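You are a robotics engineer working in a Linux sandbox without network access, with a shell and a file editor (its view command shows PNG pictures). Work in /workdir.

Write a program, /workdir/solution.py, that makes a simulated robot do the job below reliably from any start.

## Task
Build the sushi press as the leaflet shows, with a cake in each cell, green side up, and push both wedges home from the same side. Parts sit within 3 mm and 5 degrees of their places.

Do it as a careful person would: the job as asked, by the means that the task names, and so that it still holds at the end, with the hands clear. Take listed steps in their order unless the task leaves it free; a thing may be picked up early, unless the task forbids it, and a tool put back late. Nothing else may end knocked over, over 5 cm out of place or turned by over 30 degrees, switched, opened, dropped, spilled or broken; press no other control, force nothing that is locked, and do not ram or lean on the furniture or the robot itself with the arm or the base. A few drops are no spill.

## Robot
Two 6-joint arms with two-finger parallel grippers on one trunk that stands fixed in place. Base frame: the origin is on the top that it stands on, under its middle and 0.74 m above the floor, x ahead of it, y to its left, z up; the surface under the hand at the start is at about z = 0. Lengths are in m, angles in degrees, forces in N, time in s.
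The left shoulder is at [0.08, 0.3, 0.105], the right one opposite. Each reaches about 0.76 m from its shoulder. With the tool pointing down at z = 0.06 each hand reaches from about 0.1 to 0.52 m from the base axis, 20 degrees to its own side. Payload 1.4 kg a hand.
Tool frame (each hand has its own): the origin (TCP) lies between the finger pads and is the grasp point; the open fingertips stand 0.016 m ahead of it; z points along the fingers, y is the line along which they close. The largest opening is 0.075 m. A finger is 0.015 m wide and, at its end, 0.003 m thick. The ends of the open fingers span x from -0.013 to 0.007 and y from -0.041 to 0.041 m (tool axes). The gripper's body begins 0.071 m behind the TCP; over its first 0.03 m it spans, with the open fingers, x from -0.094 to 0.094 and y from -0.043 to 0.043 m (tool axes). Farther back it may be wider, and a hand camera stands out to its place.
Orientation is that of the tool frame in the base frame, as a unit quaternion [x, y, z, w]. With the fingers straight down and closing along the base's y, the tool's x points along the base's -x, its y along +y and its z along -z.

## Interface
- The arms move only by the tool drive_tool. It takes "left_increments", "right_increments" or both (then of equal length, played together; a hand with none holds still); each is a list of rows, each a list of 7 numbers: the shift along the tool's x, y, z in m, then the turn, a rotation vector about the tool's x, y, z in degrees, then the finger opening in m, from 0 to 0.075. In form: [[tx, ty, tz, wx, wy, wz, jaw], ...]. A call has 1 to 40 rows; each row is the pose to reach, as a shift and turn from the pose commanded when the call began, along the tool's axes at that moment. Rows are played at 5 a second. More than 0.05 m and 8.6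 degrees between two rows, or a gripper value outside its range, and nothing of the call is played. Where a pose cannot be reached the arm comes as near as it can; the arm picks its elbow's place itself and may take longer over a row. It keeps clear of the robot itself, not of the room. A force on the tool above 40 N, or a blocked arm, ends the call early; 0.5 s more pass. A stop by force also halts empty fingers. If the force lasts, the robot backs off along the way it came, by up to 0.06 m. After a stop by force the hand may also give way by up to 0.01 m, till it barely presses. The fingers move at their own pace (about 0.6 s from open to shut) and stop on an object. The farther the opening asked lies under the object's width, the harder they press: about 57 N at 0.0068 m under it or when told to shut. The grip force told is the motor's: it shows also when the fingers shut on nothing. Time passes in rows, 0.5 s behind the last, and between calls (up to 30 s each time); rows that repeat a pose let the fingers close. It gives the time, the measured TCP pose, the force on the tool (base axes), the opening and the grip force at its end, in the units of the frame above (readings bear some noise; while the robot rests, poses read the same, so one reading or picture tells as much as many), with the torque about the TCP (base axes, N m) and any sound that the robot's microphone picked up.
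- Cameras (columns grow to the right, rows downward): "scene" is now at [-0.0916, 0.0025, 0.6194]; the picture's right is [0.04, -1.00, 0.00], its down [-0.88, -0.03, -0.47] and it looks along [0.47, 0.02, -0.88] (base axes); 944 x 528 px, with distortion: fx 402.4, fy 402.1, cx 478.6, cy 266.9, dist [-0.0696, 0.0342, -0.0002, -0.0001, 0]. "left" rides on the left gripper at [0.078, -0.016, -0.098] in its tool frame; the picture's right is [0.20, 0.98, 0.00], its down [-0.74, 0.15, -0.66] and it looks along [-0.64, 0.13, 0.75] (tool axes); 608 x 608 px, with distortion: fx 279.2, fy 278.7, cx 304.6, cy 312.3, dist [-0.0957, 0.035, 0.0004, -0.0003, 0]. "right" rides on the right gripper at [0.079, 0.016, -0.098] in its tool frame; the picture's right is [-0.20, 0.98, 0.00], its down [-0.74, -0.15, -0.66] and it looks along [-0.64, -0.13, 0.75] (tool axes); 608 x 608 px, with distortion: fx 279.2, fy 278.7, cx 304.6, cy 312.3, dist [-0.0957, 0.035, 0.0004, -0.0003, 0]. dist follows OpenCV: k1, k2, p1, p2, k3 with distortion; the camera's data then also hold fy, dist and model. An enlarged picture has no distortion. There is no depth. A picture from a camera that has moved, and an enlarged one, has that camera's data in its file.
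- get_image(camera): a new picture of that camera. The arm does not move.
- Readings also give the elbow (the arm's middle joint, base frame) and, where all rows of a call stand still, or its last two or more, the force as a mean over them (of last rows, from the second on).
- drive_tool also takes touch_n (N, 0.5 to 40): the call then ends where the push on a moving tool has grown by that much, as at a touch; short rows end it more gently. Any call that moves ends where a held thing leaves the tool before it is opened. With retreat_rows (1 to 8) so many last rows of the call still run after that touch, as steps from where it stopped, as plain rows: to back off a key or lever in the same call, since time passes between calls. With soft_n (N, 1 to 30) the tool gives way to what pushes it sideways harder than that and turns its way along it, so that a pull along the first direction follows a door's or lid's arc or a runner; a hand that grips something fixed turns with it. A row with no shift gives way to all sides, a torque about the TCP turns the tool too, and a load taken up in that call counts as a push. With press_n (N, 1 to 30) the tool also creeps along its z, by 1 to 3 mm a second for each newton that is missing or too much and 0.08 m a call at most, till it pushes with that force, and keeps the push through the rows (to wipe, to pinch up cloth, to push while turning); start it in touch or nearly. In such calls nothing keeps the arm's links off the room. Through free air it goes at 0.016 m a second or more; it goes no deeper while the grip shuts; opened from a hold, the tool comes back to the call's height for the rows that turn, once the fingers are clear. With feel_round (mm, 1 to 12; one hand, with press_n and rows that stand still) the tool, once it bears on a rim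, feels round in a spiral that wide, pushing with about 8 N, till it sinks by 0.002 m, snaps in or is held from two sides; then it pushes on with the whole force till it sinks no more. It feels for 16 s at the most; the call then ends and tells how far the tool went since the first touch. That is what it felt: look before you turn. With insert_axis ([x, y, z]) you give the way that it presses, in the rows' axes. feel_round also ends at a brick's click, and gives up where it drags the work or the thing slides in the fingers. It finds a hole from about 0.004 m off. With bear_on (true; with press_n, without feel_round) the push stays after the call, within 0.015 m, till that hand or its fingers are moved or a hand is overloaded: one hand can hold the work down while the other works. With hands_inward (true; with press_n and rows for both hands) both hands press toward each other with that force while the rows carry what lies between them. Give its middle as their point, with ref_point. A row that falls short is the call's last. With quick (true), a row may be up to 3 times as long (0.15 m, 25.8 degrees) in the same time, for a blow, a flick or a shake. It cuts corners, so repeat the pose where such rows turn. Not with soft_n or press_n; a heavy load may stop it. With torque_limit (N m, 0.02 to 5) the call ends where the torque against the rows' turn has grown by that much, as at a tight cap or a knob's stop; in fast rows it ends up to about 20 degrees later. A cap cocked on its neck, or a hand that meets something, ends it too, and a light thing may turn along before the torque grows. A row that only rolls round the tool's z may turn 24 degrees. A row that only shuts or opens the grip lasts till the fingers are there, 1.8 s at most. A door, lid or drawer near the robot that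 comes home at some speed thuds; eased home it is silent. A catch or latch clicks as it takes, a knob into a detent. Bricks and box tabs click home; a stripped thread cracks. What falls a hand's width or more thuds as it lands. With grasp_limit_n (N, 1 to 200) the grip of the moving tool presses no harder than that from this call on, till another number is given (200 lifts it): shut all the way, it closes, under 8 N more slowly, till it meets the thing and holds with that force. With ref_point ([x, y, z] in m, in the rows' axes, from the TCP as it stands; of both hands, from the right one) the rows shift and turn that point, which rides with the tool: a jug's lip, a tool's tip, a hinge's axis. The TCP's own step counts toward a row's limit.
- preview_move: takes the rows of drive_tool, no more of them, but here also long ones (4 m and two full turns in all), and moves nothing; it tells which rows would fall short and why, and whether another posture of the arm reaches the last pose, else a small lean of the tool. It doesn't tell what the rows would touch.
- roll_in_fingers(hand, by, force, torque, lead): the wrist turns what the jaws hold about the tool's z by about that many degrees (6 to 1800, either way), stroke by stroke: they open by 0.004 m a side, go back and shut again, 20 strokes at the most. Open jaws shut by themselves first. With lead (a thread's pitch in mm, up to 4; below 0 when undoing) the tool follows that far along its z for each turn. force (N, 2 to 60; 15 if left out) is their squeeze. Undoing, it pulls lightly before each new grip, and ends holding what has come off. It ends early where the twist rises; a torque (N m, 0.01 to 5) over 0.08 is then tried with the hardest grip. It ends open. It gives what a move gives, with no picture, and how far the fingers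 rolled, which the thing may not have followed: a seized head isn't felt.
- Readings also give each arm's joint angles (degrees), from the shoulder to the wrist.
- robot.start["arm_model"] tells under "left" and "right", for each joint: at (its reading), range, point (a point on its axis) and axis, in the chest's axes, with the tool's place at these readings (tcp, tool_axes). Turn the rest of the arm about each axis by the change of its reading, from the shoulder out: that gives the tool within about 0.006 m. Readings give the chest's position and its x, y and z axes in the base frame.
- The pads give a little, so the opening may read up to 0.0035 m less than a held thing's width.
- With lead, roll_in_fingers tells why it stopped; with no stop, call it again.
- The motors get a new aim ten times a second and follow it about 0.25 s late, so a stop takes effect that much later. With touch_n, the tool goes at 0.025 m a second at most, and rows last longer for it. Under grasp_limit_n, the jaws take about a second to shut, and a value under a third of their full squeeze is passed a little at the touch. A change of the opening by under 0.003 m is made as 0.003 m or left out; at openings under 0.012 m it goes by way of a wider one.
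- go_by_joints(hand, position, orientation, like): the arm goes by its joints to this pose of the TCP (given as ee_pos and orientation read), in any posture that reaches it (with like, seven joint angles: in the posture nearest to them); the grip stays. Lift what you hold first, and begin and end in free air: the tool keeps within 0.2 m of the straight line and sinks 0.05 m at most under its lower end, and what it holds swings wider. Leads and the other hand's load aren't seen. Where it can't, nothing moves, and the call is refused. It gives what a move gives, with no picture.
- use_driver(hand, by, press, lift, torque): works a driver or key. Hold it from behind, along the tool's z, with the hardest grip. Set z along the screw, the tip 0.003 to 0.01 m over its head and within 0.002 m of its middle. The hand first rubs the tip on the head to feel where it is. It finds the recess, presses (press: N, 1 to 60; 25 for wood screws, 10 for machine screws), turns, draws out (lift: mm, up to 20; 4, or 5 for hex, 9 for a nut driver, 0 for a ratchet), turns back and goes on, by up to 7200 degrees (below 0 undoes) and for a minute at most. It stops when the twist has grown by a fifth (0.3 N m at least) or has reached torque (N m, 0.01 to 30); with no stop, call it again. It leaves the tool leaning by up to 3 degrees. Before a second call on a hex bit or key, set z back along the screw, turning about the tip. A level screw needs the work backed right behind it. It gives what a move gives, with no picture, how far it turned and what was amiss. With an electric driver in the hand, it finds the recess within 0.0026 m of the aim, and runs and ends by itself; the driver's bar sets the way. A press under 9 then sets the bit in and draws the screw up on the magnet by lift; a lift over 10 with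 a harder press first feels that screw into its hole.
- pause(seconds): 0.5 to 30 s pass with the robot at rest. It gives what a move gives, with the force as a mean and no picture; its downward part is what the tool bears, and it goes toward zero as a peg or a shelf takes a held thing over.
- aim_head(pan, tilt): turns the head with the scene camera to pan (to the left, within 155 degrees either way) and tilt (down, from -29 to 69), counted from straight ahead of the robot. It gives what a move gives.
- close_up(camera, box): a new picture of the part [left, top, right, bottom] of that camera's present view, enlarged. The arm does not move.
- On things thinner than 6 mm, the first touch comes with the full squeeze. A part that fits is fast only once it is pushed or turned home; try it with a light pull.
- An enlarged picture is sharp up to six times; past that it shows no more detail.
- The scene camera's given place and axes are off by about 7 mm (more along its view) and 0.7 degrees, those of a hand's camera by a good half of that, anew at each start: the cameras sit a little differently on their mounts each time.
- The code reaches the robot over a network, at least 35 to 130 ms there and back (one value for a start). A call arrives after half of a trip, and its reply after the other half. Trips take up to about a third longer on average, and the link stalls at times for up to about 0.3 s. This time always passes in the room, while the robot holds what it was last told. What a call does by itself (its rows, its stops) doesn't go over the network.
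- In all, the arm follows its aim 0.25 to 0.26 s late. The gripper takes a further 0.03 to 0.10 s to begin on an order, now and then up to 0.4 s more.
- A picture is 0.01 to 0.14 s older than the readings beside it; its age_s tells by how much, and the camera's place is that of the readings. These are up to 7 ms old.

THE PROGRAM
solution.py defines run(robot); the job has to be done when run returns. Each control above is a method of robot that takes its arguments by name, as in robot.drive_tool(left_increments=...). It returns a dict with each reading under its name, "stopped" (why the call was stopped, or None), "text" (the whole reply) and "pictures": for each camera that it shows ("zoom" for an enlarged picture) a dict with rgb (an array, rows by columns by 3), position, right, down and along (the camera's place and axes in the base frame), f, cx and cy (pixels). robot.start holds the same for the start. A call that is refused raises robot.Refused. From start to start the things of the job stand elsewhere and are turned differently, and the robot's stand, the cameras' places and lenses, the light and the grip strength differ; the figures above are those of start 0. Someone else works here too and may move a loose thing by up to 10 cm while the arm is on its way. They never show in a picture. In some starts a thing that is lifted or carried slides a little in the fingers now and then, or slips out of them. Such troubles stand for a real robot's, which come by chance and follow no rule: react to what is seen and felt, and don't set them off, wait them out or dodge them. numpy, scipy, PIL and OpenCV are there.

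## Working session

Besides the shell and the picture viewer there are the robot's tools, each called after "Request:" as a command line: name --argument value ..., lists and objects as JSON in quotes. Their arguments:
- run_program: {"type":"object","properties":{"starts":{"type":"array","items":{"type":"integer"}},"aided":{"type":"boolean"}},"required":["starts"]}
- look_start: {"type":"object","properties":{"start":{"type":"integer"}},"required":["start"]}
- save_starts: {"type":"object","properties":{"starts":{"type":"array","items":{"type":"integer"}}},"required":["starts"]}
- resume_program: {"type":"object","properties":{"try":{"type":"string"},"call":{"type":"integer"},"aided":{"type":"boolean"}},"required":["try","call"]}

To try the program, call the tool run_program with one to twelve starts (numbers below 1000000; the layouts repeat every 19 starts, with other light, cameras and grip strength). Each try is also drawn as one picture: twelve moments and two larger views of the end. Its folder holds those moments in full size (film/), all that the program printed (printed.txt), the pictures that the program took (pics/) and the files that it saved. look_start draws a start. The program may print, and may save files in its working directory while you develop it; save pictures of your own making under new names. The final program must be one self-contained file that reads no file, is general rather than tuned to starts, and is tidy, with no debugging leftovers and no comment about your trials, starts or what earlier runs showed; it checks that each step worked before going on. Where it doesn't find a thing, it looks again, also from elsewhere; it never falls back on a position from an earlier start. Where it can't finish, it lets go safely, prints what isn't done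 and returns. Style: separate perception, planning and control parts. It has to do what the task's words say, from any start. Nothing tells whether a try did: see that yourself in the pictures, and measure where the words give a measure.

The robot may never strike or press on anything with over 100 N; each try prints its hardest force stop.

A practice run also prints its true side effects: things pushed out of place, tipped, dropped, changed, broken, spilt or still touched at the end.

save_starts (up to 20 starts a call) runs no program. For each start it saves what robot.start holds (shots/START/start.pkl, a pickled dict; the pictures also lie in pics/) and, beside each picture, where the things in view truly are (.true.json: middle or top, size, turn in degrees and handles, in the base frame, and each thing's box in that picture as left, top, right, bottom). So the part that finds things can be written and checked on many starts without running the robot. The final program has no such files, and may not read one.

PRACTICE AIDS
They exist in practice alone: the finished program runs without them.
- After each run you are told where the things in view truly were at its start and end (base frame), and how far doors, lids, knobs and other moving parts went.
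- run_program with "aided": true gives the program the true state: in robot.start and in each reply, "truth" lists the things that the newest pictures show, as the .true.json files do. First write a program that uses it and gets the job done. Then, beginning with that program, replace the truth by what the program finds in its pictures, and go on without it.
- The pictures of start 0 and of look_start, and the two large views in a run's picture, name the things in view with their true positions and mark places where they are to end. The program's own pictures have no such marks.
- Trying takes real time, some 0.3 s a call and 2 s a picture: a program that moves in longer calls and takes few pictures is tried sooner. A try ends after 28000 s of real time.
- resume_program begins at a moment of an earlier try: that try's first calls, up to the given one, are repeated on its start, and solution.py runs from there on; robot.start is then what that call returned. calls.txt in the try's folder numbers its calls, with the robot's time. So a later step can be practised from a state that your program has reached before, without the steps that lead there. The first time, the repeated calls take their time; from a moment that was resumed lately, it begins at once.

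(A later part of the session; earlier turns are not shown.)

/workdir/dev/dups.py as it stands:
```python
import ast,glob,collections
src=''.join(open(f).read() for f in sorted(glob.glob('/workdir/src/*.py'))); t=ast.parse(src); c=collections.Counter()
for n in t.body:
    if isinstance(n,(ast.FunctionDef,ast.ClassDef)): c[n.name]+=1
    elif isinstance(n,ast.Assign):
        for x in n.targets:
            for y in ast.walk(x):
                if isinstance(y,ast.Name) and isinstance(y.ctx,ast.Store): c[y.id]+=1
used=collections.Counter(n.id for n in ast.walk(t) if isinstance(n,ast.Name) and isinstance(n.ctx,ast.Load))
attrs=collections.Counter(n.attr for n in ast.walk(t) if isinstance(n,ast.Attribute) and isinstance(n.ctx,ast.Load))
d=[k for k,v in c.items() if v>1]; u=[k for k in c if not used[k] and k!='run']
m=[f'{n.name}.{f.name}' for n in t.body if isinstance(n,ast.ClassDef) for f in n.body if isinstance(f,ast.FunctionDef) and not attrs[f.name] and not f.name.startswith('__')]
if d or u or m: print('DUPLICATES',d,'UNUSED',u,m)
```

```bash
cd /workdir && wc -l src/*.py && cat mk.sh && awk '{n=substr($3,2)+0} n>=150 && n<=176' runs/057_start71/dev.txt | cut -c1-220 | head -120
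```

```text
   107 src/10_geometry.py
   131 src/20_solids.py
    42 src/22_robot_shapes.py
   117 src/24_shapes.py
   472 src/30_vision.py
   301 src/32_search.py
   147 src/34_world.py
   405 src/36_eyes.py
   139 src/40_kinematics.py
   201 src/50_space.py
   104 src/52_grips.py
   352 src/54_routes.py
    90 src/56_handover.py
   175 src/60_arms.py
   555 src/70_job.py
  3338 total
#!/bin/bash
cat "$@" > /workdir/solution.py
python3 /workdir/dev/dups.py
 526  358 #150       drive left 2 [1.1 0.  3.9] {'touch_n': 5.0} F [1.3 0.7 0.9] w 28.5   
 526  359 #150     feel_to left 0.4 [-0.1  0.1  0.4] 0.2 deg
 527  361 #152     shut {'grasp_limit_n': 40.0} w 9.1 N 34.7
 530  363 #154     held True 0.86/202 moved [-0.3 -0.1 -0.   0.2 -0.1  0.3] w 9.1 err [1.8 2.8 0.3] yaw 168/168 tilt 0/0
 532  363 #155     check False 0.59/1514 [0. 0. 0. 0. 0. 0.]
 534  363 #156 PUT left w10 tilt 15 cam-low jaw 20 g0.0 c3.1 drop 0.004 at [421.9  49.5  65.6]
 544  372 #160     held False 0.39/183 moved [-0. -0. -0.  0. -0.  0.] w 8.7 err [-8.8  5.5 31.7] yaw -180/-178 tilt 0/28
 548  376 #163     held True 0.53/166 moved [  1.4  -0.3   9.9  -0.3 -19.   -1.2] w 8.7 err [-0.7  3.2  4.5] yaw -179/-179 tilt 19/24
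 549  376 #163     press left True 0.55/566 cam moved [ 0.2  1.1  0.2  0.3 -0.2 -0.2] mount [-3.2 -0.7 -2.6] sd [0.5 0.7 0.8]
 549  376 #163 !! The left end wall: a pose is beyond the reach of the left arm.
 569  393 #173     check False 0.53/4293 [0. 0. 0. 0. 0. 0.]
 569  393 #173 !! The near long wall has fallen over.
 596  393 #173   survey: missing {'long wall': 1, 'wedge': 1} cam [-0.4 -1.7 -3.9  0.3  0.3 -0.2]
 596  393 #173       base        q0.62 [375.2 -36.3  70.2] tilt 0 err [0.2 3.7 0.2] yaw -90/-90 tilt 0/0
 596  393 #173       mould board q0.77 [377.3 256.7   4. ] tilt 0 
 596  393 #173       cake board  q0.46 [ 360.5 -370.9    4. ] tilt 0 
 596  393 #173       leaflet     q0.00 [616.9 -36.5 134.9] tilt 0 
 596  393 #173       long wall   q0.76 [408.2 -36.4  44. ] tilt 0 err [0.2 2.6 0. ] yaw 90/-90 tilt 0/0
 596  393 #173       cake        q0.73 [256.3 -80.8  14.8] tilt 0 err [ 1.3  4.2 -0.2] yaw 161/-19 tilt 0/0
 596  393 #173       bar         q0.70 [ 435.6 -537.     7.2] tilt 4 err [ 3.6 -3.  -5.8] yaw 9/9 tilt 4/6
 596  393 #173       cake        q0.69 [ 220.9 -515.1   16.9] tilt 10 err [ 0.9 -0.1 -2.1] yaw 99/-82 tilt 10/9
 596  393 #173       cake        q0.59 [ 217.6 -422.2   21. ] tilt 4 err [ 1.6  0.8 -2. ] yaw -97/80 tilt 4/0
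 596  393 #173       lid         q0.51 [ 343.6 -330.7   26.9] tilt 0 err [ 0.6  2.3 -0.1] yaw 83/-96 tilt 0/0
 596  393 #173       end wall    q0.81 [155.4  29.2  19.1] tilt 0 err [1.4 4.2 0.1] yaw 108/108 tilt 0/0
 596  393 #173       end wall    q0.80 [-24.  506.4 105.7] tilt 7 err [4.  6.4 6.7] yaw -64/-64 tilt 7/12
 596  393 #173       divider     q0.76 [437.5 230.5  26.1] tilt 0 err [ 1.5  3.5 -0.9] yaw 3/3 tilt 0/0
 596  393 #173       divider     q0.74 [434.3 290.6  25.8] tilt 0 err [ 1.3  3.6 -1.2] yaw 3/3 tilt 0/0
 596  393 #173       wedge       q0.74 [254.8  42.1  10. ] tilt 1 err [ 0.8  4.1 -0. ] yaw -13/-14 tilt 1/0
```

```bash
cd /workdir && cat src/70_job.py | sed -n 1,520p
```

```text
# ======================================================================================
# Control: the job
# ======================================================================================
FOLDED = np.array([0, 0, 0, 70, 0, 0]) * DEG
GROPING = (0, 0, 2.5, -2.5, 5, -5)
MOVES_PER_SLOT, PUSHES = 30, 4


class Job:
    """Builds the press slot by slot, and looks after each step whether it worked."""

    def __init__(self, robot):
        self.rig, self.world = Rig(robot), World()
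        self.arms = {side: Arm(self.rig, side) for side in SIDES}
        self.calibrations = {side: arm.calibration for side, arm in self.arms.items()}
        self.eyes, self.troubled = Eyes(self.rig, self.arms, self.world), False

    @contextlib.contextmanager
    def step(self, name):
        """A step that may go wrong, for whatever reason; the table is then looked over before the next one."""
        try:
            yield
        except Exception as trouble:
            print(f'{name}: {trouble}.')
            self.troubled = True

    # ---------------------------------------------------------------- getting about
    def mover(self, arm):
        others = [node for other in self.arms.values() if other is not arm for node in other.nodes()]
        return arm.mover(Space(self.world.obstacles(without=arm.held) + others))

    def travel(self, arm, q):
        margins = (10 * MM, 5 * MM) if arm.calibrated else (24 * MM, 14 * MM)
        path = self.mover(arm).path(arm.q, q, margins)
        if path is None:
            raise Trouble(f'no free way for the {arm.side} arm')
        arm.follow(path)

    def park(self, arm):
        if travel(arm.q, PARKED[arm.side]) > 30 * MM:
            self.travel(arm, PARKED[arm.side])

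    def use(self, side):
        """Gets the other arm out of the way and this one ready."""
        arm = self.arms[side]
        for other in self.arms.values():
            if other is not arm:
                self.park(other)
        if not arm.calibrated:
            self.calibrate(arm)
        return arm

    def calibrate(self, arm):
        """Looks at the press from postures that tell most about where the arm truly is."""
        base, good = self.world.base, 0
        arm.set_jaw(WIDEST)
        postures = self.mover(arm).viewpoints(base.T[:3, 3] + 0.04 * Z, (0.2, 0.32), [], 60)
        for _ in range(min(10, len(postures))):
            gains = [np.linalg.slogdet(arm.calibration.expected_camera(q)[1])[1] - 2 * travel(arm.q, q)
                     for q in postures]
            self.travel(arm, postures.pop(int(np.argmax(gains))))
            if self.eyes.check_press():
                arm.calibration.doubt(1.0 * bool(good))
                raise Trouble('the press has been moved')
            view = self.eyes.hand_view(arm, base.corners() if good > 1 else None, 10 * MM)
            good += self.eyes.fit_press(arm, [view])
            if good == 5:
                arm.calibrated = True
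                return
        arm.calibration.doubt(1.0 * bool(good))
        raise Trouble(f'the {arm.side} camera does not make out the press')

    # ---------------------------------------------------------------- finding things
    def prepare(self):
        """Takes the arms out of the scene camera's way and finds the things on the table."""
        for arm in self.arms.values():
            arm.follow([arm.q, FOLDED, PARKED[arm.side]])
        pan = self.rig.readings['head pan, tilt'][0]
        for change in (0, 15, -15, 35, -35):
            self.eyes.aim_head(pan + change)
            wide = self.eyes.find_base()
            if wide:
                with self.step('Looking for the parts'):
                    self.sweep(self.eyes.survey(wide))
                return
        raise Trouble('the base of the press is not to be seen')

    def sweep(self, wide, needed=None):
        """Searches with the hands' cameras where the scene camera could not see; for a needed kind, everywhere."""
        xs, ys = (np.arange(*span, 0.02) for span in self.world.zone())
        spots = np.array(list(itertools.product(xs, ys, [0.02])))
        weights = np.where(wide.inside(wide.project(spots), 10) & wide.unhidden(spots, self.world.bodies), 1.0, 8.0)
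        weights[(spots[:, 0] < 0.04) | ~in_sight(spots.mean(0) + 100 * Z, spots, self.world.obstacles()[1:], 0.0)] = 0.0
        if self.world.lost_at is not None:
            weights *= 1 + 30 * (np.linalg.norm((spots - self.world.lost_at)[:, :2], axis=1) < 0.06)
        for _ in range(14):
            urgent = needed and self.lacks(needed)
            if not self.world.missing(RESTS) or self.holder() or not (urgent or (weights > 1).sum() > 12):
                return
            promise = ndimage.gaussian_filter(weights.reshape(len(xs), len(ys)), 3).ravel()
            target = spots[(promise * (weights > 0)).argmax()]
            weights[np.linalg.norm(spots - target, axis=1) < 0.05] = 0.0
            arm = self.use('left' if target[1] > 0 else 'right')
            if self.turn_camera_to(arm, target):
                view = self.eyes.search_missing(arm)
                near = np.linalg.norm(spots - arm.camera.T[:3, 3], axis=1) < 0.42
                weights[near & view.inside(view.project(spots), 50) & view.unhidden(spots, self.world.bodies)] = 0.0

    def lacks(self, kind):
        """Whether no part of that kind is known to lie about, or one of them has been lost."""
        lost = self.world.lost_at is not None and self.world.missing([kind])
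        return bool(lost) or not any(body.kind == kind for body in self.world.loose())

    def turn_camera_to(self, arm, target, without=None):
        """Takes the hand to a new place from which its camera sees a point; False if there is none."""
        self.back_off(arm)
        arm.set_jaw(WIDEST)
        postures = self.mover(arm).viewpoints(target, (0.17, 0.3), self.world.obstacles(without)[1:], 12)
        postures = [q for q in postures if travel(arm.q, q) > 60 * MM]
        if postures:
            self.travel(arm, min(postures, key=lambda q: travel(arm.q, q)))
        return bool(postures)

    # ---------------------------------------------------------------- taking a part
    def pick(self, slot):
        choice = choose_part(self.world, self.calibrations, slot)
        if choice is None:
            for body in self.world.loose():
                if body.kind == slot.kind:
                    self.look_again(body)
            raise Trouble(f'no {slot.kind} can be taken')
        router, visit = choice
        arm, body = self.use(visit.side), router.body
        self.hover(arm, visit.T, visit)
        if not self.eyes.fit_loose(arm, body):
            self.eyes.find_again(arm, body)
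            return
        if body.kind != slot.kind:
            return
        if body.kind != 'long wall' and slot is self.world.next_slot() and slot.has_taken(self.world.base, body):
            self.world.seat(slot, body)
            slot.visit = visit
            return
        planned, visit = visit, router.take(arm.side, visit.grip, body.T)
        if visit is None or np.greater(distance(visit.T, planned.T), (9 * MM, 12 * DEG)).any():
            return
        self.grasp(arm, body, visit)

    def look_again(self, body):
        """Looks for a part from close by; forgets it if it isn't there."""
        arm = self.use('left' if body.middle()[1] > 0 else 'right')
        self.turn_camera_to(arm, body.middle(), body)
        self.eyes.find_again(arm, body)

    def back_off(self, arm):
        way = self.mover(arm).way_out(arm.q, 20 * MM)
        if way:
            arm.follow(way)

    def close_on(self, arm, body, visit):
        """Brings the open fingers round a part and shuts them. The grip counts as failed till it has proved good."""
        grip = visit.grip
        arm.jaw = visit.jaw
        body.failed_grips += (grip.T,)
        arm.slide(moved(visit.T, visit.away))
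        arm.feel_to(moved(visit.T, 4 * MM * unit(visit.away)), LIGHT_TOUCH)
        if arm.feel_to(visit.T, LIGHT_TOUCH) > 3 * MM:
            arm.slide(moved(visit.T, visit.away))
            raise Trouble(f'the fingers met something on their way to the {body.kind}')
        if body.kind == 'cake':
            arm.shut_softly(grip.width)
        else:
            arm.set_jaw(0.0, grasp_limit_n=SQUEEZE)
        if not least_width(body.kind, grip.width) < arm.width() < grip.width + 3 * MM:
            if body.kind in CROSS_WALLS and grip.width < 12 * MM and 4 * MM < arm.width() < 11 * MM:
                body.thickness += np.sign(arm.width() - grip.width)
                self.world.sort_cross_walls()
            arm.set_jaw(max(visit.jaw, min(arm.width() + 6 * MM, WIDEST)))
            arm.slide(moved(visit.T, visit.away))
            raise Trouble(f'the fingers did not close on the {body.kind} as they should')

    def grasp(self, arm, body, visit):
        self.close_on(arm, body, visit)
        arm.take_hold(body, visit.grip)
        height = body.middle()[2]
        arm.slide(moved(arm.tool(), FIRST_LIFT * Z))
        seen = self.eyes.fit_held(arm, self.eyes.hand_view(arm, body.corners(), 10 * MM), first=True)
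        if body.middle()[2] < height + FIRST_LIFT / 2:
            self.release(arm, visit)
            raise Trouble(f'the {body.kind} did not come up with the fingers')
        body.failed_grips = body.failed_grips[:-1]
        if seen and body.kind != 'cake' and visit.grip.flush:
            self.eyes.learn_from_grip(arm, visit.grip)

    # ---------------------------------------------------------------- putting it down
    def put(self, arm, slot):
        self.check_walls()
        router = Router(self.world, self.calibrations, arm.held, slot)
        visit = router.next_visit(arm.side, arm.grip())
        if visit is None:
            raise Trouble(f'no place for the {arm.held.kind} as it is held')
        if visit.taker:
            self.hand_over(arm, visit)
        elif visit.drop is None:
            self.set_down(arm, visit)
        else:
            self.insert(arm, slot, router, visit)

    def check_walls(self):
        """Checks the press and its long walls, which fall over easily; True if the press has been moved."""
        has_moved = self.eyes.check_press()
        if self.eyes.toppled_walls():
            raise Trouble('a long wall does not show in its groove')
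        return has_moved

    def carry_to(self, arm, part):
        """Carries the held part to a pose; False if a look before the last stretch shows that it has slid."""
        planned = part @ arm.grip().T
        way = self.mover(arm).way_out(arm.calibration.joints(planned), 10 * MM)
        if way and len(way) > 1:
            self.travel(arm, way[-1])
            self.look_at_held(arm)
            if np.greater(distance(part @ arm.grip().T, planned), (5 * MM, 4 * DEG)).any():
                return False
        self.travel(arm, arm.calibration.joints(part @ arm.grip().T))
        return True

    def look_at_held(self, arm, *points):
        """Fits the held part anew and gives the hand's view, which also shows the points."""
        view = self.eyes.hand_view(arm, np.vstack([arm.held.corners(), *points]), 15 * MM)
        self.eyes.fit_held(arm, view)
        return view

    def release(self, arm, visit):
        arm.part_with()
        self.withdraw(arm, visit)

    def withdraw(self, arm, visit):
        arm.set_jaw(visit.jaw)
        if arm.slide(moved(arm.tool(), visit.away)):
            raise Trouble('the opened hand is caught')

    def set_down(self, arm, visit):
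        body = arm.held
        if not self.carry_to(arm, moved(visit.part, 15 * MM * Z)):
            return
        arm.feel_to(moved(visit.part, -3 * MM * Z) @ arm.grip().T, LIGHT_TOUCH)
        self.release(arm, visit)
        body.T = self.world.ground().resting_prior(body, 1, 1).mean
        body.rested += (body.T,)

    def hand_over(self, giver, visit):
        body, take, taker = giver.held, visit.taker, self.arms[visit.taker.side]
        if not taker.calibrated:
            self.use(taker.side)
        self.use(giver.side)
        if not self.carry_to(giver, visit.part):
            return
        self.look_at_held(giver)
        if np.greater(distance(giver.grip().T, visit.grip.T), (3 * MM, 4 * DEG)).any():
            return
        self.hover(taker, body.T @ take.grip.T, take)
        self.eyes.fit_offered(taker, giver)
        self.close_on(taker, body, Visit(take.side, take.grip, body.T, take.jaw, take.away, take.cost))
        taker.take_hold(giver.part_with(), take.grip)
        body.failed_grips = body.failed_grips[:-1]
        self.withdraw(giver, visit)
        self.park(giver)
        self.eyes.fit_held(taker, self.eyes.hand_view(taker, body.corners(), 10 * MM), first=True)

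    def insert(self, arm, slot, router, visit):
        body, base, slot.visit = arm.held, self.world.base, visit
        home = inverse(base.T) @ moved(visit.part, -visit.drop * router.way)

        def part_at(out):
            return base.T @ moved(home, out * slot.way)
        if not self.carry_to(arm, part_at(slot.clear)):
            return
        self.align(arm, part_at(slot.clear), part_at(0))
        visit = router.seat(arm.side, arm.grip(), part_at(0))
        if visit is None or visit.cost > slot.visit.cost + 2.5:
            return
        mouth = slot.entry + 5 * MM
        if slot.clear > mouth + 10 * MM:
            arm.feel_to(part_at(mouth) @ arm.grip().T, LIGHT_TOUCH)
            self.align(arm, part_at(mouth), part_at(0))
        for attempt, aside in enumerate(GROPING[:1] if body.kind == 'cake' else GROPING):
            aside = aside * (0.6 if body.kind == 'wedge' else 1) * MM * unit(np.cross(arm.tool()[:3, 1], router.way))
            if attempt:
                arm.slide(part_at(mouth) @ arm.grip().T)
                if self.check_walls():
                    break
                self.align(arm, moved(part_at(mouth), aside), part_at(0))
            if self.enter(arm, slot, part_at, visit.drop, aside):
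                self.release(arm, visit)
                self.world.seat(slot, body)
                slot.visit = visit
                self.confirm(arm, slot)
                return
            print(f'The {slot.name} stuck short of its place.')
        arm.slide(moved(arm.tool(), (part_at(slot.clear) - body.T)[:3, 3]))

    def enter(self, arm, slot, part_at, drop, aside):
        """Moves the held part from the mouth of its slot to where it is let go; False if it missed.

        A part that jams well inside is let go there: drawn back, it could lift its neighbours.
        """
        if slot.kind == 'wedge':
            return self.thread(arm, moved(part_at(slot.entry - 8 * MM), aside), part_at(drop))
        begun = moved(part_at(slot.entry - 4.5 * MM), aside)
        if slot.kind == 'cake':
            return self.ease_down(arm, begun) and self.ease_down(arm, part_at(drop))
        if slot.kind in CROSS_WALLS and not self.ease_down(arm, begun):
            return False
        return self.lower(arm, moved(part_at(drop), aside), not drop) or arm.held.T[2, 3] < begun[2, 3] - 2.5 * MM

    def lower(self, arm, part, to_rest):
        """Lowers the held part to a pose, and a little beyond if it is to come to rest there; False if it sticks."""
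        beyond = 1.5 * MM * to_rest
        force = LIGHT_TOUCH if arm.held.kind in ('cake', 'lid') else FIRM_TOUCH
        arm.feel_to(moved(part, -beyond * Z) @ arm.grip().T, force)
        return arm.held.T[2, 3] - part[2, 3] < 2.5 * MM

    def thread(self, arm, begun, home):
        """Puts a wedge's tip into its post and slides it on along the bar; False if the tip missed.

        The light press yields to a miss unfelt, so this is told from a picture. Beyond the post the tip is raised,
        or it could catch in the bar's hole.
        """
        arm.feel_to(begun @ arm.grip().T, LIGHT_TOUCH)
        view = self.look_at_held(arm, apply(home, arm.held.shape.corners))
        reckoned = arm.held.T[2, 3]
        if not self.eyes.fit_pushed_press(arm, view) or (inverse(arm.held.T) @ begun)[1, 3] > 4.5 * MM:
            return False
        on_bar = home[2, 3] - 0.3 * MM - np.clip(arm.held.T[2, 3] - reckoned, -1 * MM, 2 * MM)
        raised = turn(X, 3 * DEG)
        return all(arm.feel_to(moved(part, (on_bar - part[2, 3]) * Z) @ arm.grip().T, LIGHT_TOUCH) < 7 * MM
                   for part in (begun @ raised, home @ shift(y=-8 * MM) @ raised, home))

    def ease_down(self, arm, part):
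        """Lowers the held part a short way; False if it met something. It then turns in the grip, mostly unfelt."""
        reached, before = self.lower(arm, part, False), arm.held.corners()
        self.look_at_held(arm)
        displaced = np.linalg.norm(arm.held.corners() - before, axis=1).max()
        return reached and displaced < (3.5 if arm.held.kind == 'cake' else 2.5) * MM

    def align(self, arm, part, home):
        """Brings the held part to a pose by the press, as the hand's camera sees them both."""
        corners = arm.held.shape.corners
        for _ in range(4):
            view = self.look_at_held(arm, apply(home, corners))
            if not self.eyes.fit_press(arm, [view]) and not self.eyes.fit_press(arm, [self.eyes.hand_view(arm)]):
                arm.calibration.doubt(0.15)
                raise Trouble('the press does not show where it should')
            if arm.held.kind == 'bar':
                self.eyes.fit_bar_ends(arm.held)
                arm.held_at = arm.held.local
            error = np.linalg.norm(arm.held.corners() - apply(part, corners), axis=1).max()
            if error > 0.6 * MM and 1.5 * MM < arm.feel_to(part @ arm.grip().T, FIRM_TOUCH) < 4 * MM:
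                arm.feel_to(part @ arm.grip().T, FIRM_TOUCH)
            if error < 2.5 * MM:
                return

    def inspect(self, arm, slot, from_here):
        """Fits a part that was let go in its slot, if need be also from elsewhere; False if it doesn't show."""
        body, seen = slot.body, False
        for attempt in range(not from_here, 3):
            if attempt and not self.turn_camera_to(arm, slot.top(self.world.base), body):
                break
            self.world.seat(slot, body)
            seen = self.eyes.fit_seated(arm, slot, slot.visit.drop or 0.0)
            if seen and (attempt or slot.has_taken(self.world.base, body)):
                break
        return seen

    def confirm(self, arm, slot, from_here=True):
        """Looks whether the part has gone into its place; if not, it counts as loose again."""
        body, seen = slot.body, self.inspect(arm, slot, from_here)
        if seen and slot.has_taken(self.world.base, body):
            if body.kind != 'wedge':
                self.world.seat(slot, body)
            return True
        print(f'The {slot.name} does not sit in its place.')
        self.world.unseat(slot)
        if not seen:
            self.world.forget(body)
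        return False

    # ---------------------------------------------------------------- the wedges
    def drive_home(self, slot):
        """Looks at a wedge in its post and pushes it to its depth; True if it was there already."""
        base, further, visit = self.world.base, 0.0, wedge_squeeze(self.world, self.calibrations, slot)
        arm = self.use(visit.side)
        self.hover(arm, visit.T, visit)
        for push in range(PUSHES):
            if not self.confirm(arm, slot):
                return False
            if slot.holds(base, slot.body):
                return push == 0
            depth = slot.offset(base, slot.body)[0][1]
            further -= np.clip(depth / 2, -1 * MM, 1 * MM) * bool(push)
            if not -19 * MM < depth < PLAY['wedge'][0][1] * MM:
                self.reset_wedge(self.use(slot.visit.side), slot)
            visit = wedge_squeeze(self.world, self.calibrations, slot, further)
            arm = self.use(visit.side)
            self.squeeze_in(arm, slot, visit)
        self.confirm(arm, slot)
        return False

    def squeeze_in(self, arm, slot, visit):
        behind = np.clip(slot.offset(self.world.base, slot.body)[0][1] + 9 * MM, -11 * MM, 0) * visit.part[:3, 1]
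        self.hover(arm, moved(visit.T, behind), visit)
        self.eyes.fit_press(arm, [self.eyes.hand_view(arm, slot.body.corners(), 60 * MM)], without=slot.body)
        if arm.feel_to(moved(visit.T, behind), LIGHT_TOUCH) < 4 * MM:
            arm.slide(visit.T)
            for jaw in visit.grip.width + np.array([12, 8, 4, 0]) * MM:
                arm.set_jaw(jaw, grasp_limit_n=GENTLE_SQUEEZE)
            arm.set_jaw(visit.jaw)
        arm.slide(moved(arm.tool(), visit.away))
        self.eyes.check_press()

    def reset_wedge(self, arm, slot):
        """Takes a wedge that is too deep or too far out by the head again, and leaves it just short of its place."""
        base, body, visit = self.world.base, slot.body, slot.visit
        grip, depth = shift(y=-3 * MM) @ visit.grip.T, slot.offset(base, body)[0][1]
        self.hover(arm, body.T @ grip, visit)
        arm.feel_to(body.T @ grip, LIGHT_TOUCH)
        arm.set_jaw(0.0, grasp_limit_n=GENTLE_SQUEEZE)
        if abs(arm.width() - visit.grip.width) < 2 * MM:
            for along in (depth, -slot.drops[0]):
                body.T = slot.poses(base)[0] @ shift(y=along)
                arm.feel_to(body.T @ grip, LIGHT_TOUCH)
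        arm.set_jaw(visit.jaw)
        arm.slide(moved(arm.tool(), visit.away))

    def hover(self, arm, T, visit):
        """Brings the hand, opened as for the visit, to where it would set out for a pose."""
        if abs(arm.jaw - visit.jaw) > 1 * MM:
            self.back_off(arm)
            arm.set_jaw(visit.jaw)
        if distance(arm.tool(), moved(T, visit.away))[0] > 20 * MM or distance(arm.tool(), T)[1] > 10 * DEG:
            self.travel(arm, arm.calibration.joints(moved(T, visit.away)))
        else:
            arm.slide(moved(T, visit.away))

    # ---------------------------------------------------------------- the whole
    def holder(self):
        return next((arm for arm in self.arms.values() if arm.held), None)

    def recover(self):
        """Finds out anew where things are after something went wrong."""
        for arm in self.arms.values():
            if arm.has_lost_hold():
                body = arm.part_with()
                self.back_off(arm)
                arm.set_jaw(WIDEST)
                self.eyes.find_again(arm, body)
        for arm in self.arms.values():
            self.park(arm)
        wide, slot = self.eyes.survey(), self.world.next_slot()
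        if self.holder() or self.reclaim(slot):
            return
        self.sweep(wide, slot.kind)
        if self.lacks(slot.kind):
            raise Trouble(f'a {slot.kind} is not to be found')

    def reclaim(self, slot):
        """Looks whether a part that was lost or doubted at its slot lies in it after all."""
        world = self.world
        there = [body for body in world.loose()
                 if body.kind == slot.kind and slot.is_near(world.base, body.middle(), 15 * MM)]
        lost = world.missing([slot.kind]) and world.lost_at is not None
        fallen = lost and slot.is_near(world.base, world.lost_at, 0.1)
        if not slot.visit or not (there or fallen):
            return False
        arm = self.use(slot.visit.side)
        if not there:
            there = [Body(slot.kind, slot.poses(world.base)[0])]
            world.bodies += there
        world.seat(slot, there[0])
        return self.confirm(arm, slot, from_here=False)

    def advance(self, slot):
        """Makes one move toward filling a slot. What lies on the press out of its turn is taken off first."""
        world, arm = self.world, self.holder()
        if arm and arm.held.kind == slot.kind:
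            self.put(arm, slot)
        elif arm:
            self.unload(arm)
        else:
            strays = [body for body in world.loose() if body.kind != slot.kind and world.on_press(body)]
            self.pick(world.next_slot(max(strays, key=lambda body: body.middle()[2]).kind) if strays else slot)

    def fill(self):
        """Works on the first empty slot till none is left; False if one of them takes too many moves."""
        world = self.world
        while slot := world.next_slot():
            slot.moves += 1
            if slot.moves > MOVES_PER_SLOT:
                return False
            with self.step(f'The {slot.name}'):
                if self.troubled or (not self.holder() and self.lacks(slot.kind)):
                    self.recover()
                self.troubled = False
                if world.next_slot() is slot:
                    self.advance(slot)
            if slot.body:
                world.lost_at = None
        return True

    def build(self):
        """Fills the slots in their order. Work on one wedge can loosen the other, so they are seen to in turn."""
        self.prepare()
        wedges = [slot for slot in self.world.slots if slot.kind == 'wedge']
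        for round_ in range(1, 2 * PUSHES):
            if not self.fill():
                return
            with self.step('Pushing a wedge home'):
```

```bash
cd /workdir && sed -n 520,560p src/70_job.py; cat src/60_arms.py; ls runs/057_start71/ov | sed -n 1,400p | awk -F_ '$1+0>=150 && $1+0<=200' | tr '\n' ' '; sed -n 152,176p runs/057_start71/calls.txt | cut -c1-200
```

```text
            with self.step('Pushing a wedge home'):
                if self.drive_home(wedges[round_ % 2]) and round_ > 1 and not self.world.unfinished():
                    return

    def unload(self, arm):
        """Lays the held part on the table or, if no place is found there, on whatever is under it."""
        slot = next(slot for slot in self.world.slots if slot.kind == arm.held.kind)
        router = Router(self.world, self.calibrations, arm.held, slot)
        visit = router.relay(arm.side, arm.grip())[1] or router.lay_aside(arm.side, arm.grip())
        if visit:
            self.set_down(arm, visit)
        else:
            arm.feel_to(moved(arm.tool(), -arm.held.corners()[:, 2].min() * Z), LIGHT_TOUCH)
            arm.part_with()
            arm.set_jaw(min(arm.width() + 10 * MM, WIDEST))

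    def leave(self):
        """Empties both hands and takes them clear."""
        for arm in sorted(self.arms.values(), key=lambda arm: arm.held is None):
            for _ in range(6):
                with self.step(f'Clearing the {arm.side} hand'):
                    if arm.has_lost_hold():
                        arm.part_with()
                    if not arm.held:
                        self.park(arm)
                        break
                    self.unload(arm)


def run(robot):
    job = Job(robot)
    with job.step('Giving up'):
        job.build()
    job.leave()
    undone = [slot.name for slot in job.world.unfinished()]
    print('Not in place: ' + ', '.join(undone) + '.' if undone else 'The press is built.')


# ======================================================================================
# Control: the arms
# ======================================================================================
ROW_SHIFT, ROW_TURN, LEG_ROWS = 40 * MM, 8 * DEG, 18
LIGHT_TOUCH, FIRM_TOUCH, SURE_TOUCH = 5.0, 8.0, 12.0
SQUEEZE, GENTLE_SQUEEZE = 40.0, 15.0
# The squeezes that are tried on a cake, each with the share of its width under which the grip counts as firm.
SOFT_GRIPS = [(1.0, 0.9)] + [(1.5, 0.9)] * 4 + [(2.0, 0.9)] * 4 + [(2.0, 0.94)] * 4


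class Rig:
    """The robot and its latest readings."""

    def __init__(self, robot):
        self.robot, self.readings = robot, dict(robot.start)

    def call(self, control, **arguments):
        try:
            reply = getattr(self.robot, control)(**arguments)
        except self.robot.Refused as refusal:
            raise Trouble(f'{control} was refused: {refusal}') from None
        self.readings.update(reply)
        return reply


def least_width(kind, width):
    """The least opening that the fingers read while they hold a part that wide."""
    return width - (13 * MM if kind == 'cake' else max(3.5 * MM, 0.12 * width))


def legs(side, path):
    """Cuts a path of joint angles at its corners into legs of tool poses, each of which sets off and ends gently."""
    qs = [path[0]]
    for a, b in zip(path, path[1:]):
        count = math.ceil(travel(a, b) / (10 * MM) - 1e-6)
        qs += [a + (b - a) * (i + 1) / count for i in range(count)]
    poses, steps = [tool_pose(side, q) for q in qs], np.diff(qs, axis=0)
    rows = np.cumsum([0] + [max(*np.divide(distance(A, B), (ROW_SHIFT, ROW_TURN)), np.abs(step).max() / ROW_TURN)
                            for A, B, step in zip(poses, poses[1:], steps)])
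    corners = [i + 1 for i, (u, v) in enumerate(zip(steps, steps[1:])) if unit(u) @ unit(v) < math.cos(25 * DEG)]
    ends = rows[[0] + corners + [-1]]
    for begin, end in zip(ends, ends[1:]):
        cuts = np.linspace(begin, end, math.ceil((end - begin) / LEG_ROWS) + 1)
        for first, last in zip(cuts, cuts[1:]):
            shares = np.linspace(0, 1, math.ceil(1.5 * (last - first)) + 3)[1:]
            stations = first + (last - first) * shares ** 2 * (3 - 2 * shares)
            joints = [np.interp(stations, rows, joint) for joint in np.transpose(qs)]
            yield [tool_pose(side, q) for q in np.transpose(joints)]


class Arm:
    """One arm: where it reads that it is, where it truly is, what it holds, and its moves."""

    def __init__(self, rig, side):
        self.rig, self.side, self.jaw = rig, side, WIDEST
        self.calibration = Calibration(side, inverse(self._told_tool()) @ told_pose(rig.robot.start['pictures'][side]))
        self.camera, self.calibrated = Node(np.eye(4)), False
        self.held, self.held_width, self.held_at = None, 0.0, None
        self.update(self._told_tool())
        self.command, self.free_moves = self.reading, 0

    def _told_tool(self):
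        position, quaternion = (self.rig.readings[f'{self.side}_{name}'] for name in ('ee_pos', 'orientation'))
        return pose(position, Rotation.from_quat(quaternion).as_matrix())

    def update(self, reading):
        self.reading, self.q = reading, joint_angles(self.side, reading)
        self.camera.T = self.calibration.tool(self.q) @ self.calibration.mount()

    def tool(self):
        return self.camera.T @ inverse(self.calibration.mount())

    def width(self):
        return self.rig.readings[f'{self.side}_gripper_width']

    def grip(self):
        return Grip(self.held.kind, inverse(self.held.T) @ self.tool(), self.held_width)

    def nodes(self):
        return arm_nodes(self.calibration, self.q, self.width())

    def mover(self, space):
        load = self.held and (inverse(self.tool()) @ self.held.T, PART_CLOUDS[self.held.kind])
        return Mover(self.calibration, space, max(self.jaw, self.width()), load)

    def drive(self, poses, **options):
        """Plays tool poses as the arm would read them; gives the reason if it was stopped.

        Rows count from the pose last commanded, which is never told: the readings scatter round it, so it is averaged.
        """
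        twists = [to_twist(inverse(self.command) @ T) for T in poses]
        rows = [[*map(float, v[:3]), *map(float, v[3:] / DEG), float(self.jaw)] for v in twists]
        stopped = self.rig.call('drive_tool', **{f'{self.side}_increments': rows}, **options)['stopped']
        self.update(self._told_tool())
        missed = distance(poses[-1], self.reading)[0]
        if stopped or missed > 6 * MM:
            self.command, self.free_moves = self.reading, 0
        elif np.abs(twists).max() > 1e-4:
            self.free_moves += 1
            trust = max(0.45 if missed > 1.8 * MM else 0.12, 1 / (self.free_moves + 1))
            self.command = blend(poses[-1], self.reading, trust)
        if stopped and self.held and 'left the tool' in stopped:
            return self.drive([self.command]) or stopped
        if self.has_lost_hold():
            raise Trouble(f'the {self.held.kind} has slipped from the fingers')
        return stopped

    def follow(self, path):
        for leg in legs(self.side, path):
            stopped = self.drive(leg)
            if stopped:
                raise Trouble(f'the {self.side} arm was stopped: {stopped}')

    def slide(self, T, **options):
        """Moves the tool straight to a true pose; gives the reason if it was stopped."""
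        q = self.calibration.joints(T)
        if joint_margin(q) < -1.5 * DEG:
            raise Trouble(f'a pose is beyond the reach of the {self.side} arm')
        goal = tool_pose(self.side, q)
        length, angle = distance(self.command, goal)
        poses = line(self.command, goal, max(8 * MM, length / 38), max(3 * DEG, angle / 38))
        return self.drive(poses + [goal], **options)

    def feel_to(self, T, force):
        """Slides toward a pose till it is there or something is in the way; gives the distance left.

        The joints' friction can feel like a touch, so after each stop it goes on more firmly.
        """
        left = distance(self.tool(), T)[0]
        for _ in range(8):
            stopped, before = self.slide(T, touch_n=force), left
            left = distance(self.tool(), T)[0]
            if not stopped or left < 1 * MM or (before - left < 1 * MM and force >= SURE_TOUCH):
                break
            force = min(1.6 * force, 1.4 * SURE_TOUCH)
        return left

    def set_jaw(self, jaw, **options):
        self.jaw = jaw
        for _ in range(5):
            before = self.width()
            self.drive([self.command], **options)
            if abs(self.width() - jaw) < 1 * MM or abs(self.width() - before) < 0.4 * MM:
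                break

    def shut_softly(self, width):
        """Grips a cake. The least squeeze, which leaves no dent, varies; a feeble grip is let go and taken anew."""
        opening = self.jaw
        for attempt, (squeeze, share) in enumerate(SOFT_GRIPS, 1):
            self.set_jaw(0.0, grasp_limit_n=squeeze)
            if self.width() < share * width:
                return
            self.set_jaw(opening - attempt % 3 * MM)

    def take_hold(self, body, grip):
        """Notes that a body sits in the fingers. Their pads have centred it and turned it square to them."""
        pads, planned = inverse(body.T) @ self.tool() @ PAD, grip.square @ PAD
        closing = planned[:3, 1]
        squared = frame(pads[:3, 3] + closing * (closing @ (planned - pads)[:3, 3]),
                        pads[:3, 2] - closing * (closing @ pads[:3, 2]), closing)
        body.T = self.tool() @ PAD @ inverse(squared)
        body.ride_on(self.camera)
        self.held, self.held_width, self.held_at = body, grip.width, body.local

    def has_lost_hold(self):
        return self.held is not None and self.width() < least_width(self.held.kind, self.held_width)

    def part_with(self):
        """Notes that the held body no longer rides in the fingers; gives it."""
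        body, self.held = self.held, None
        body.ride_on(None)
        body.shape, body.grain = SHAPES[body.kind], None
        return body
154_038_held.jpg 160_039_held.jpg 163_040_held.jpg 163_041_press.jpg 173_042_survey.jpg 173_043_survey.jpg 173_044_survey.jpg 173_045_survey.jpg 173_046_survey.jpg 177_047_held.jpg 180_048_held.jpg 195_049_survey.jpg 195_050_survey.jpg 195_051_survey.jpg 195_052_survey.jpg 195_053_survey.jpg 198_054_sweep.jpg 152 361.4 s drive_tool
153 362.6 s drive_tool
154 362.7 s close_up
155 363.2 s close_up
156 363.6 s close_up
157 366.1 s drive_tool
158 370.4 s drive_tool
159 372.4 s drive_tool
160 372.5 s close_up
161 374.4 s drive_tool
162 375.8 s drive_tool
163 375.9 s close_up
164 380.1 s drive_tool
165 382.3 s drive_tool
166 386.5 s drive_tool
167 391.2 s drive_tool
168 393.2 s drive_tool
169 393.3 s close_up
170 393.5 s close_up
171 393.7 s close_up
172 394.0 s close_up
173 394.2 s close_up
174 419.2 s drive_tool
175 424.7 s drive_tool
176 429.7 s drive_tool
```

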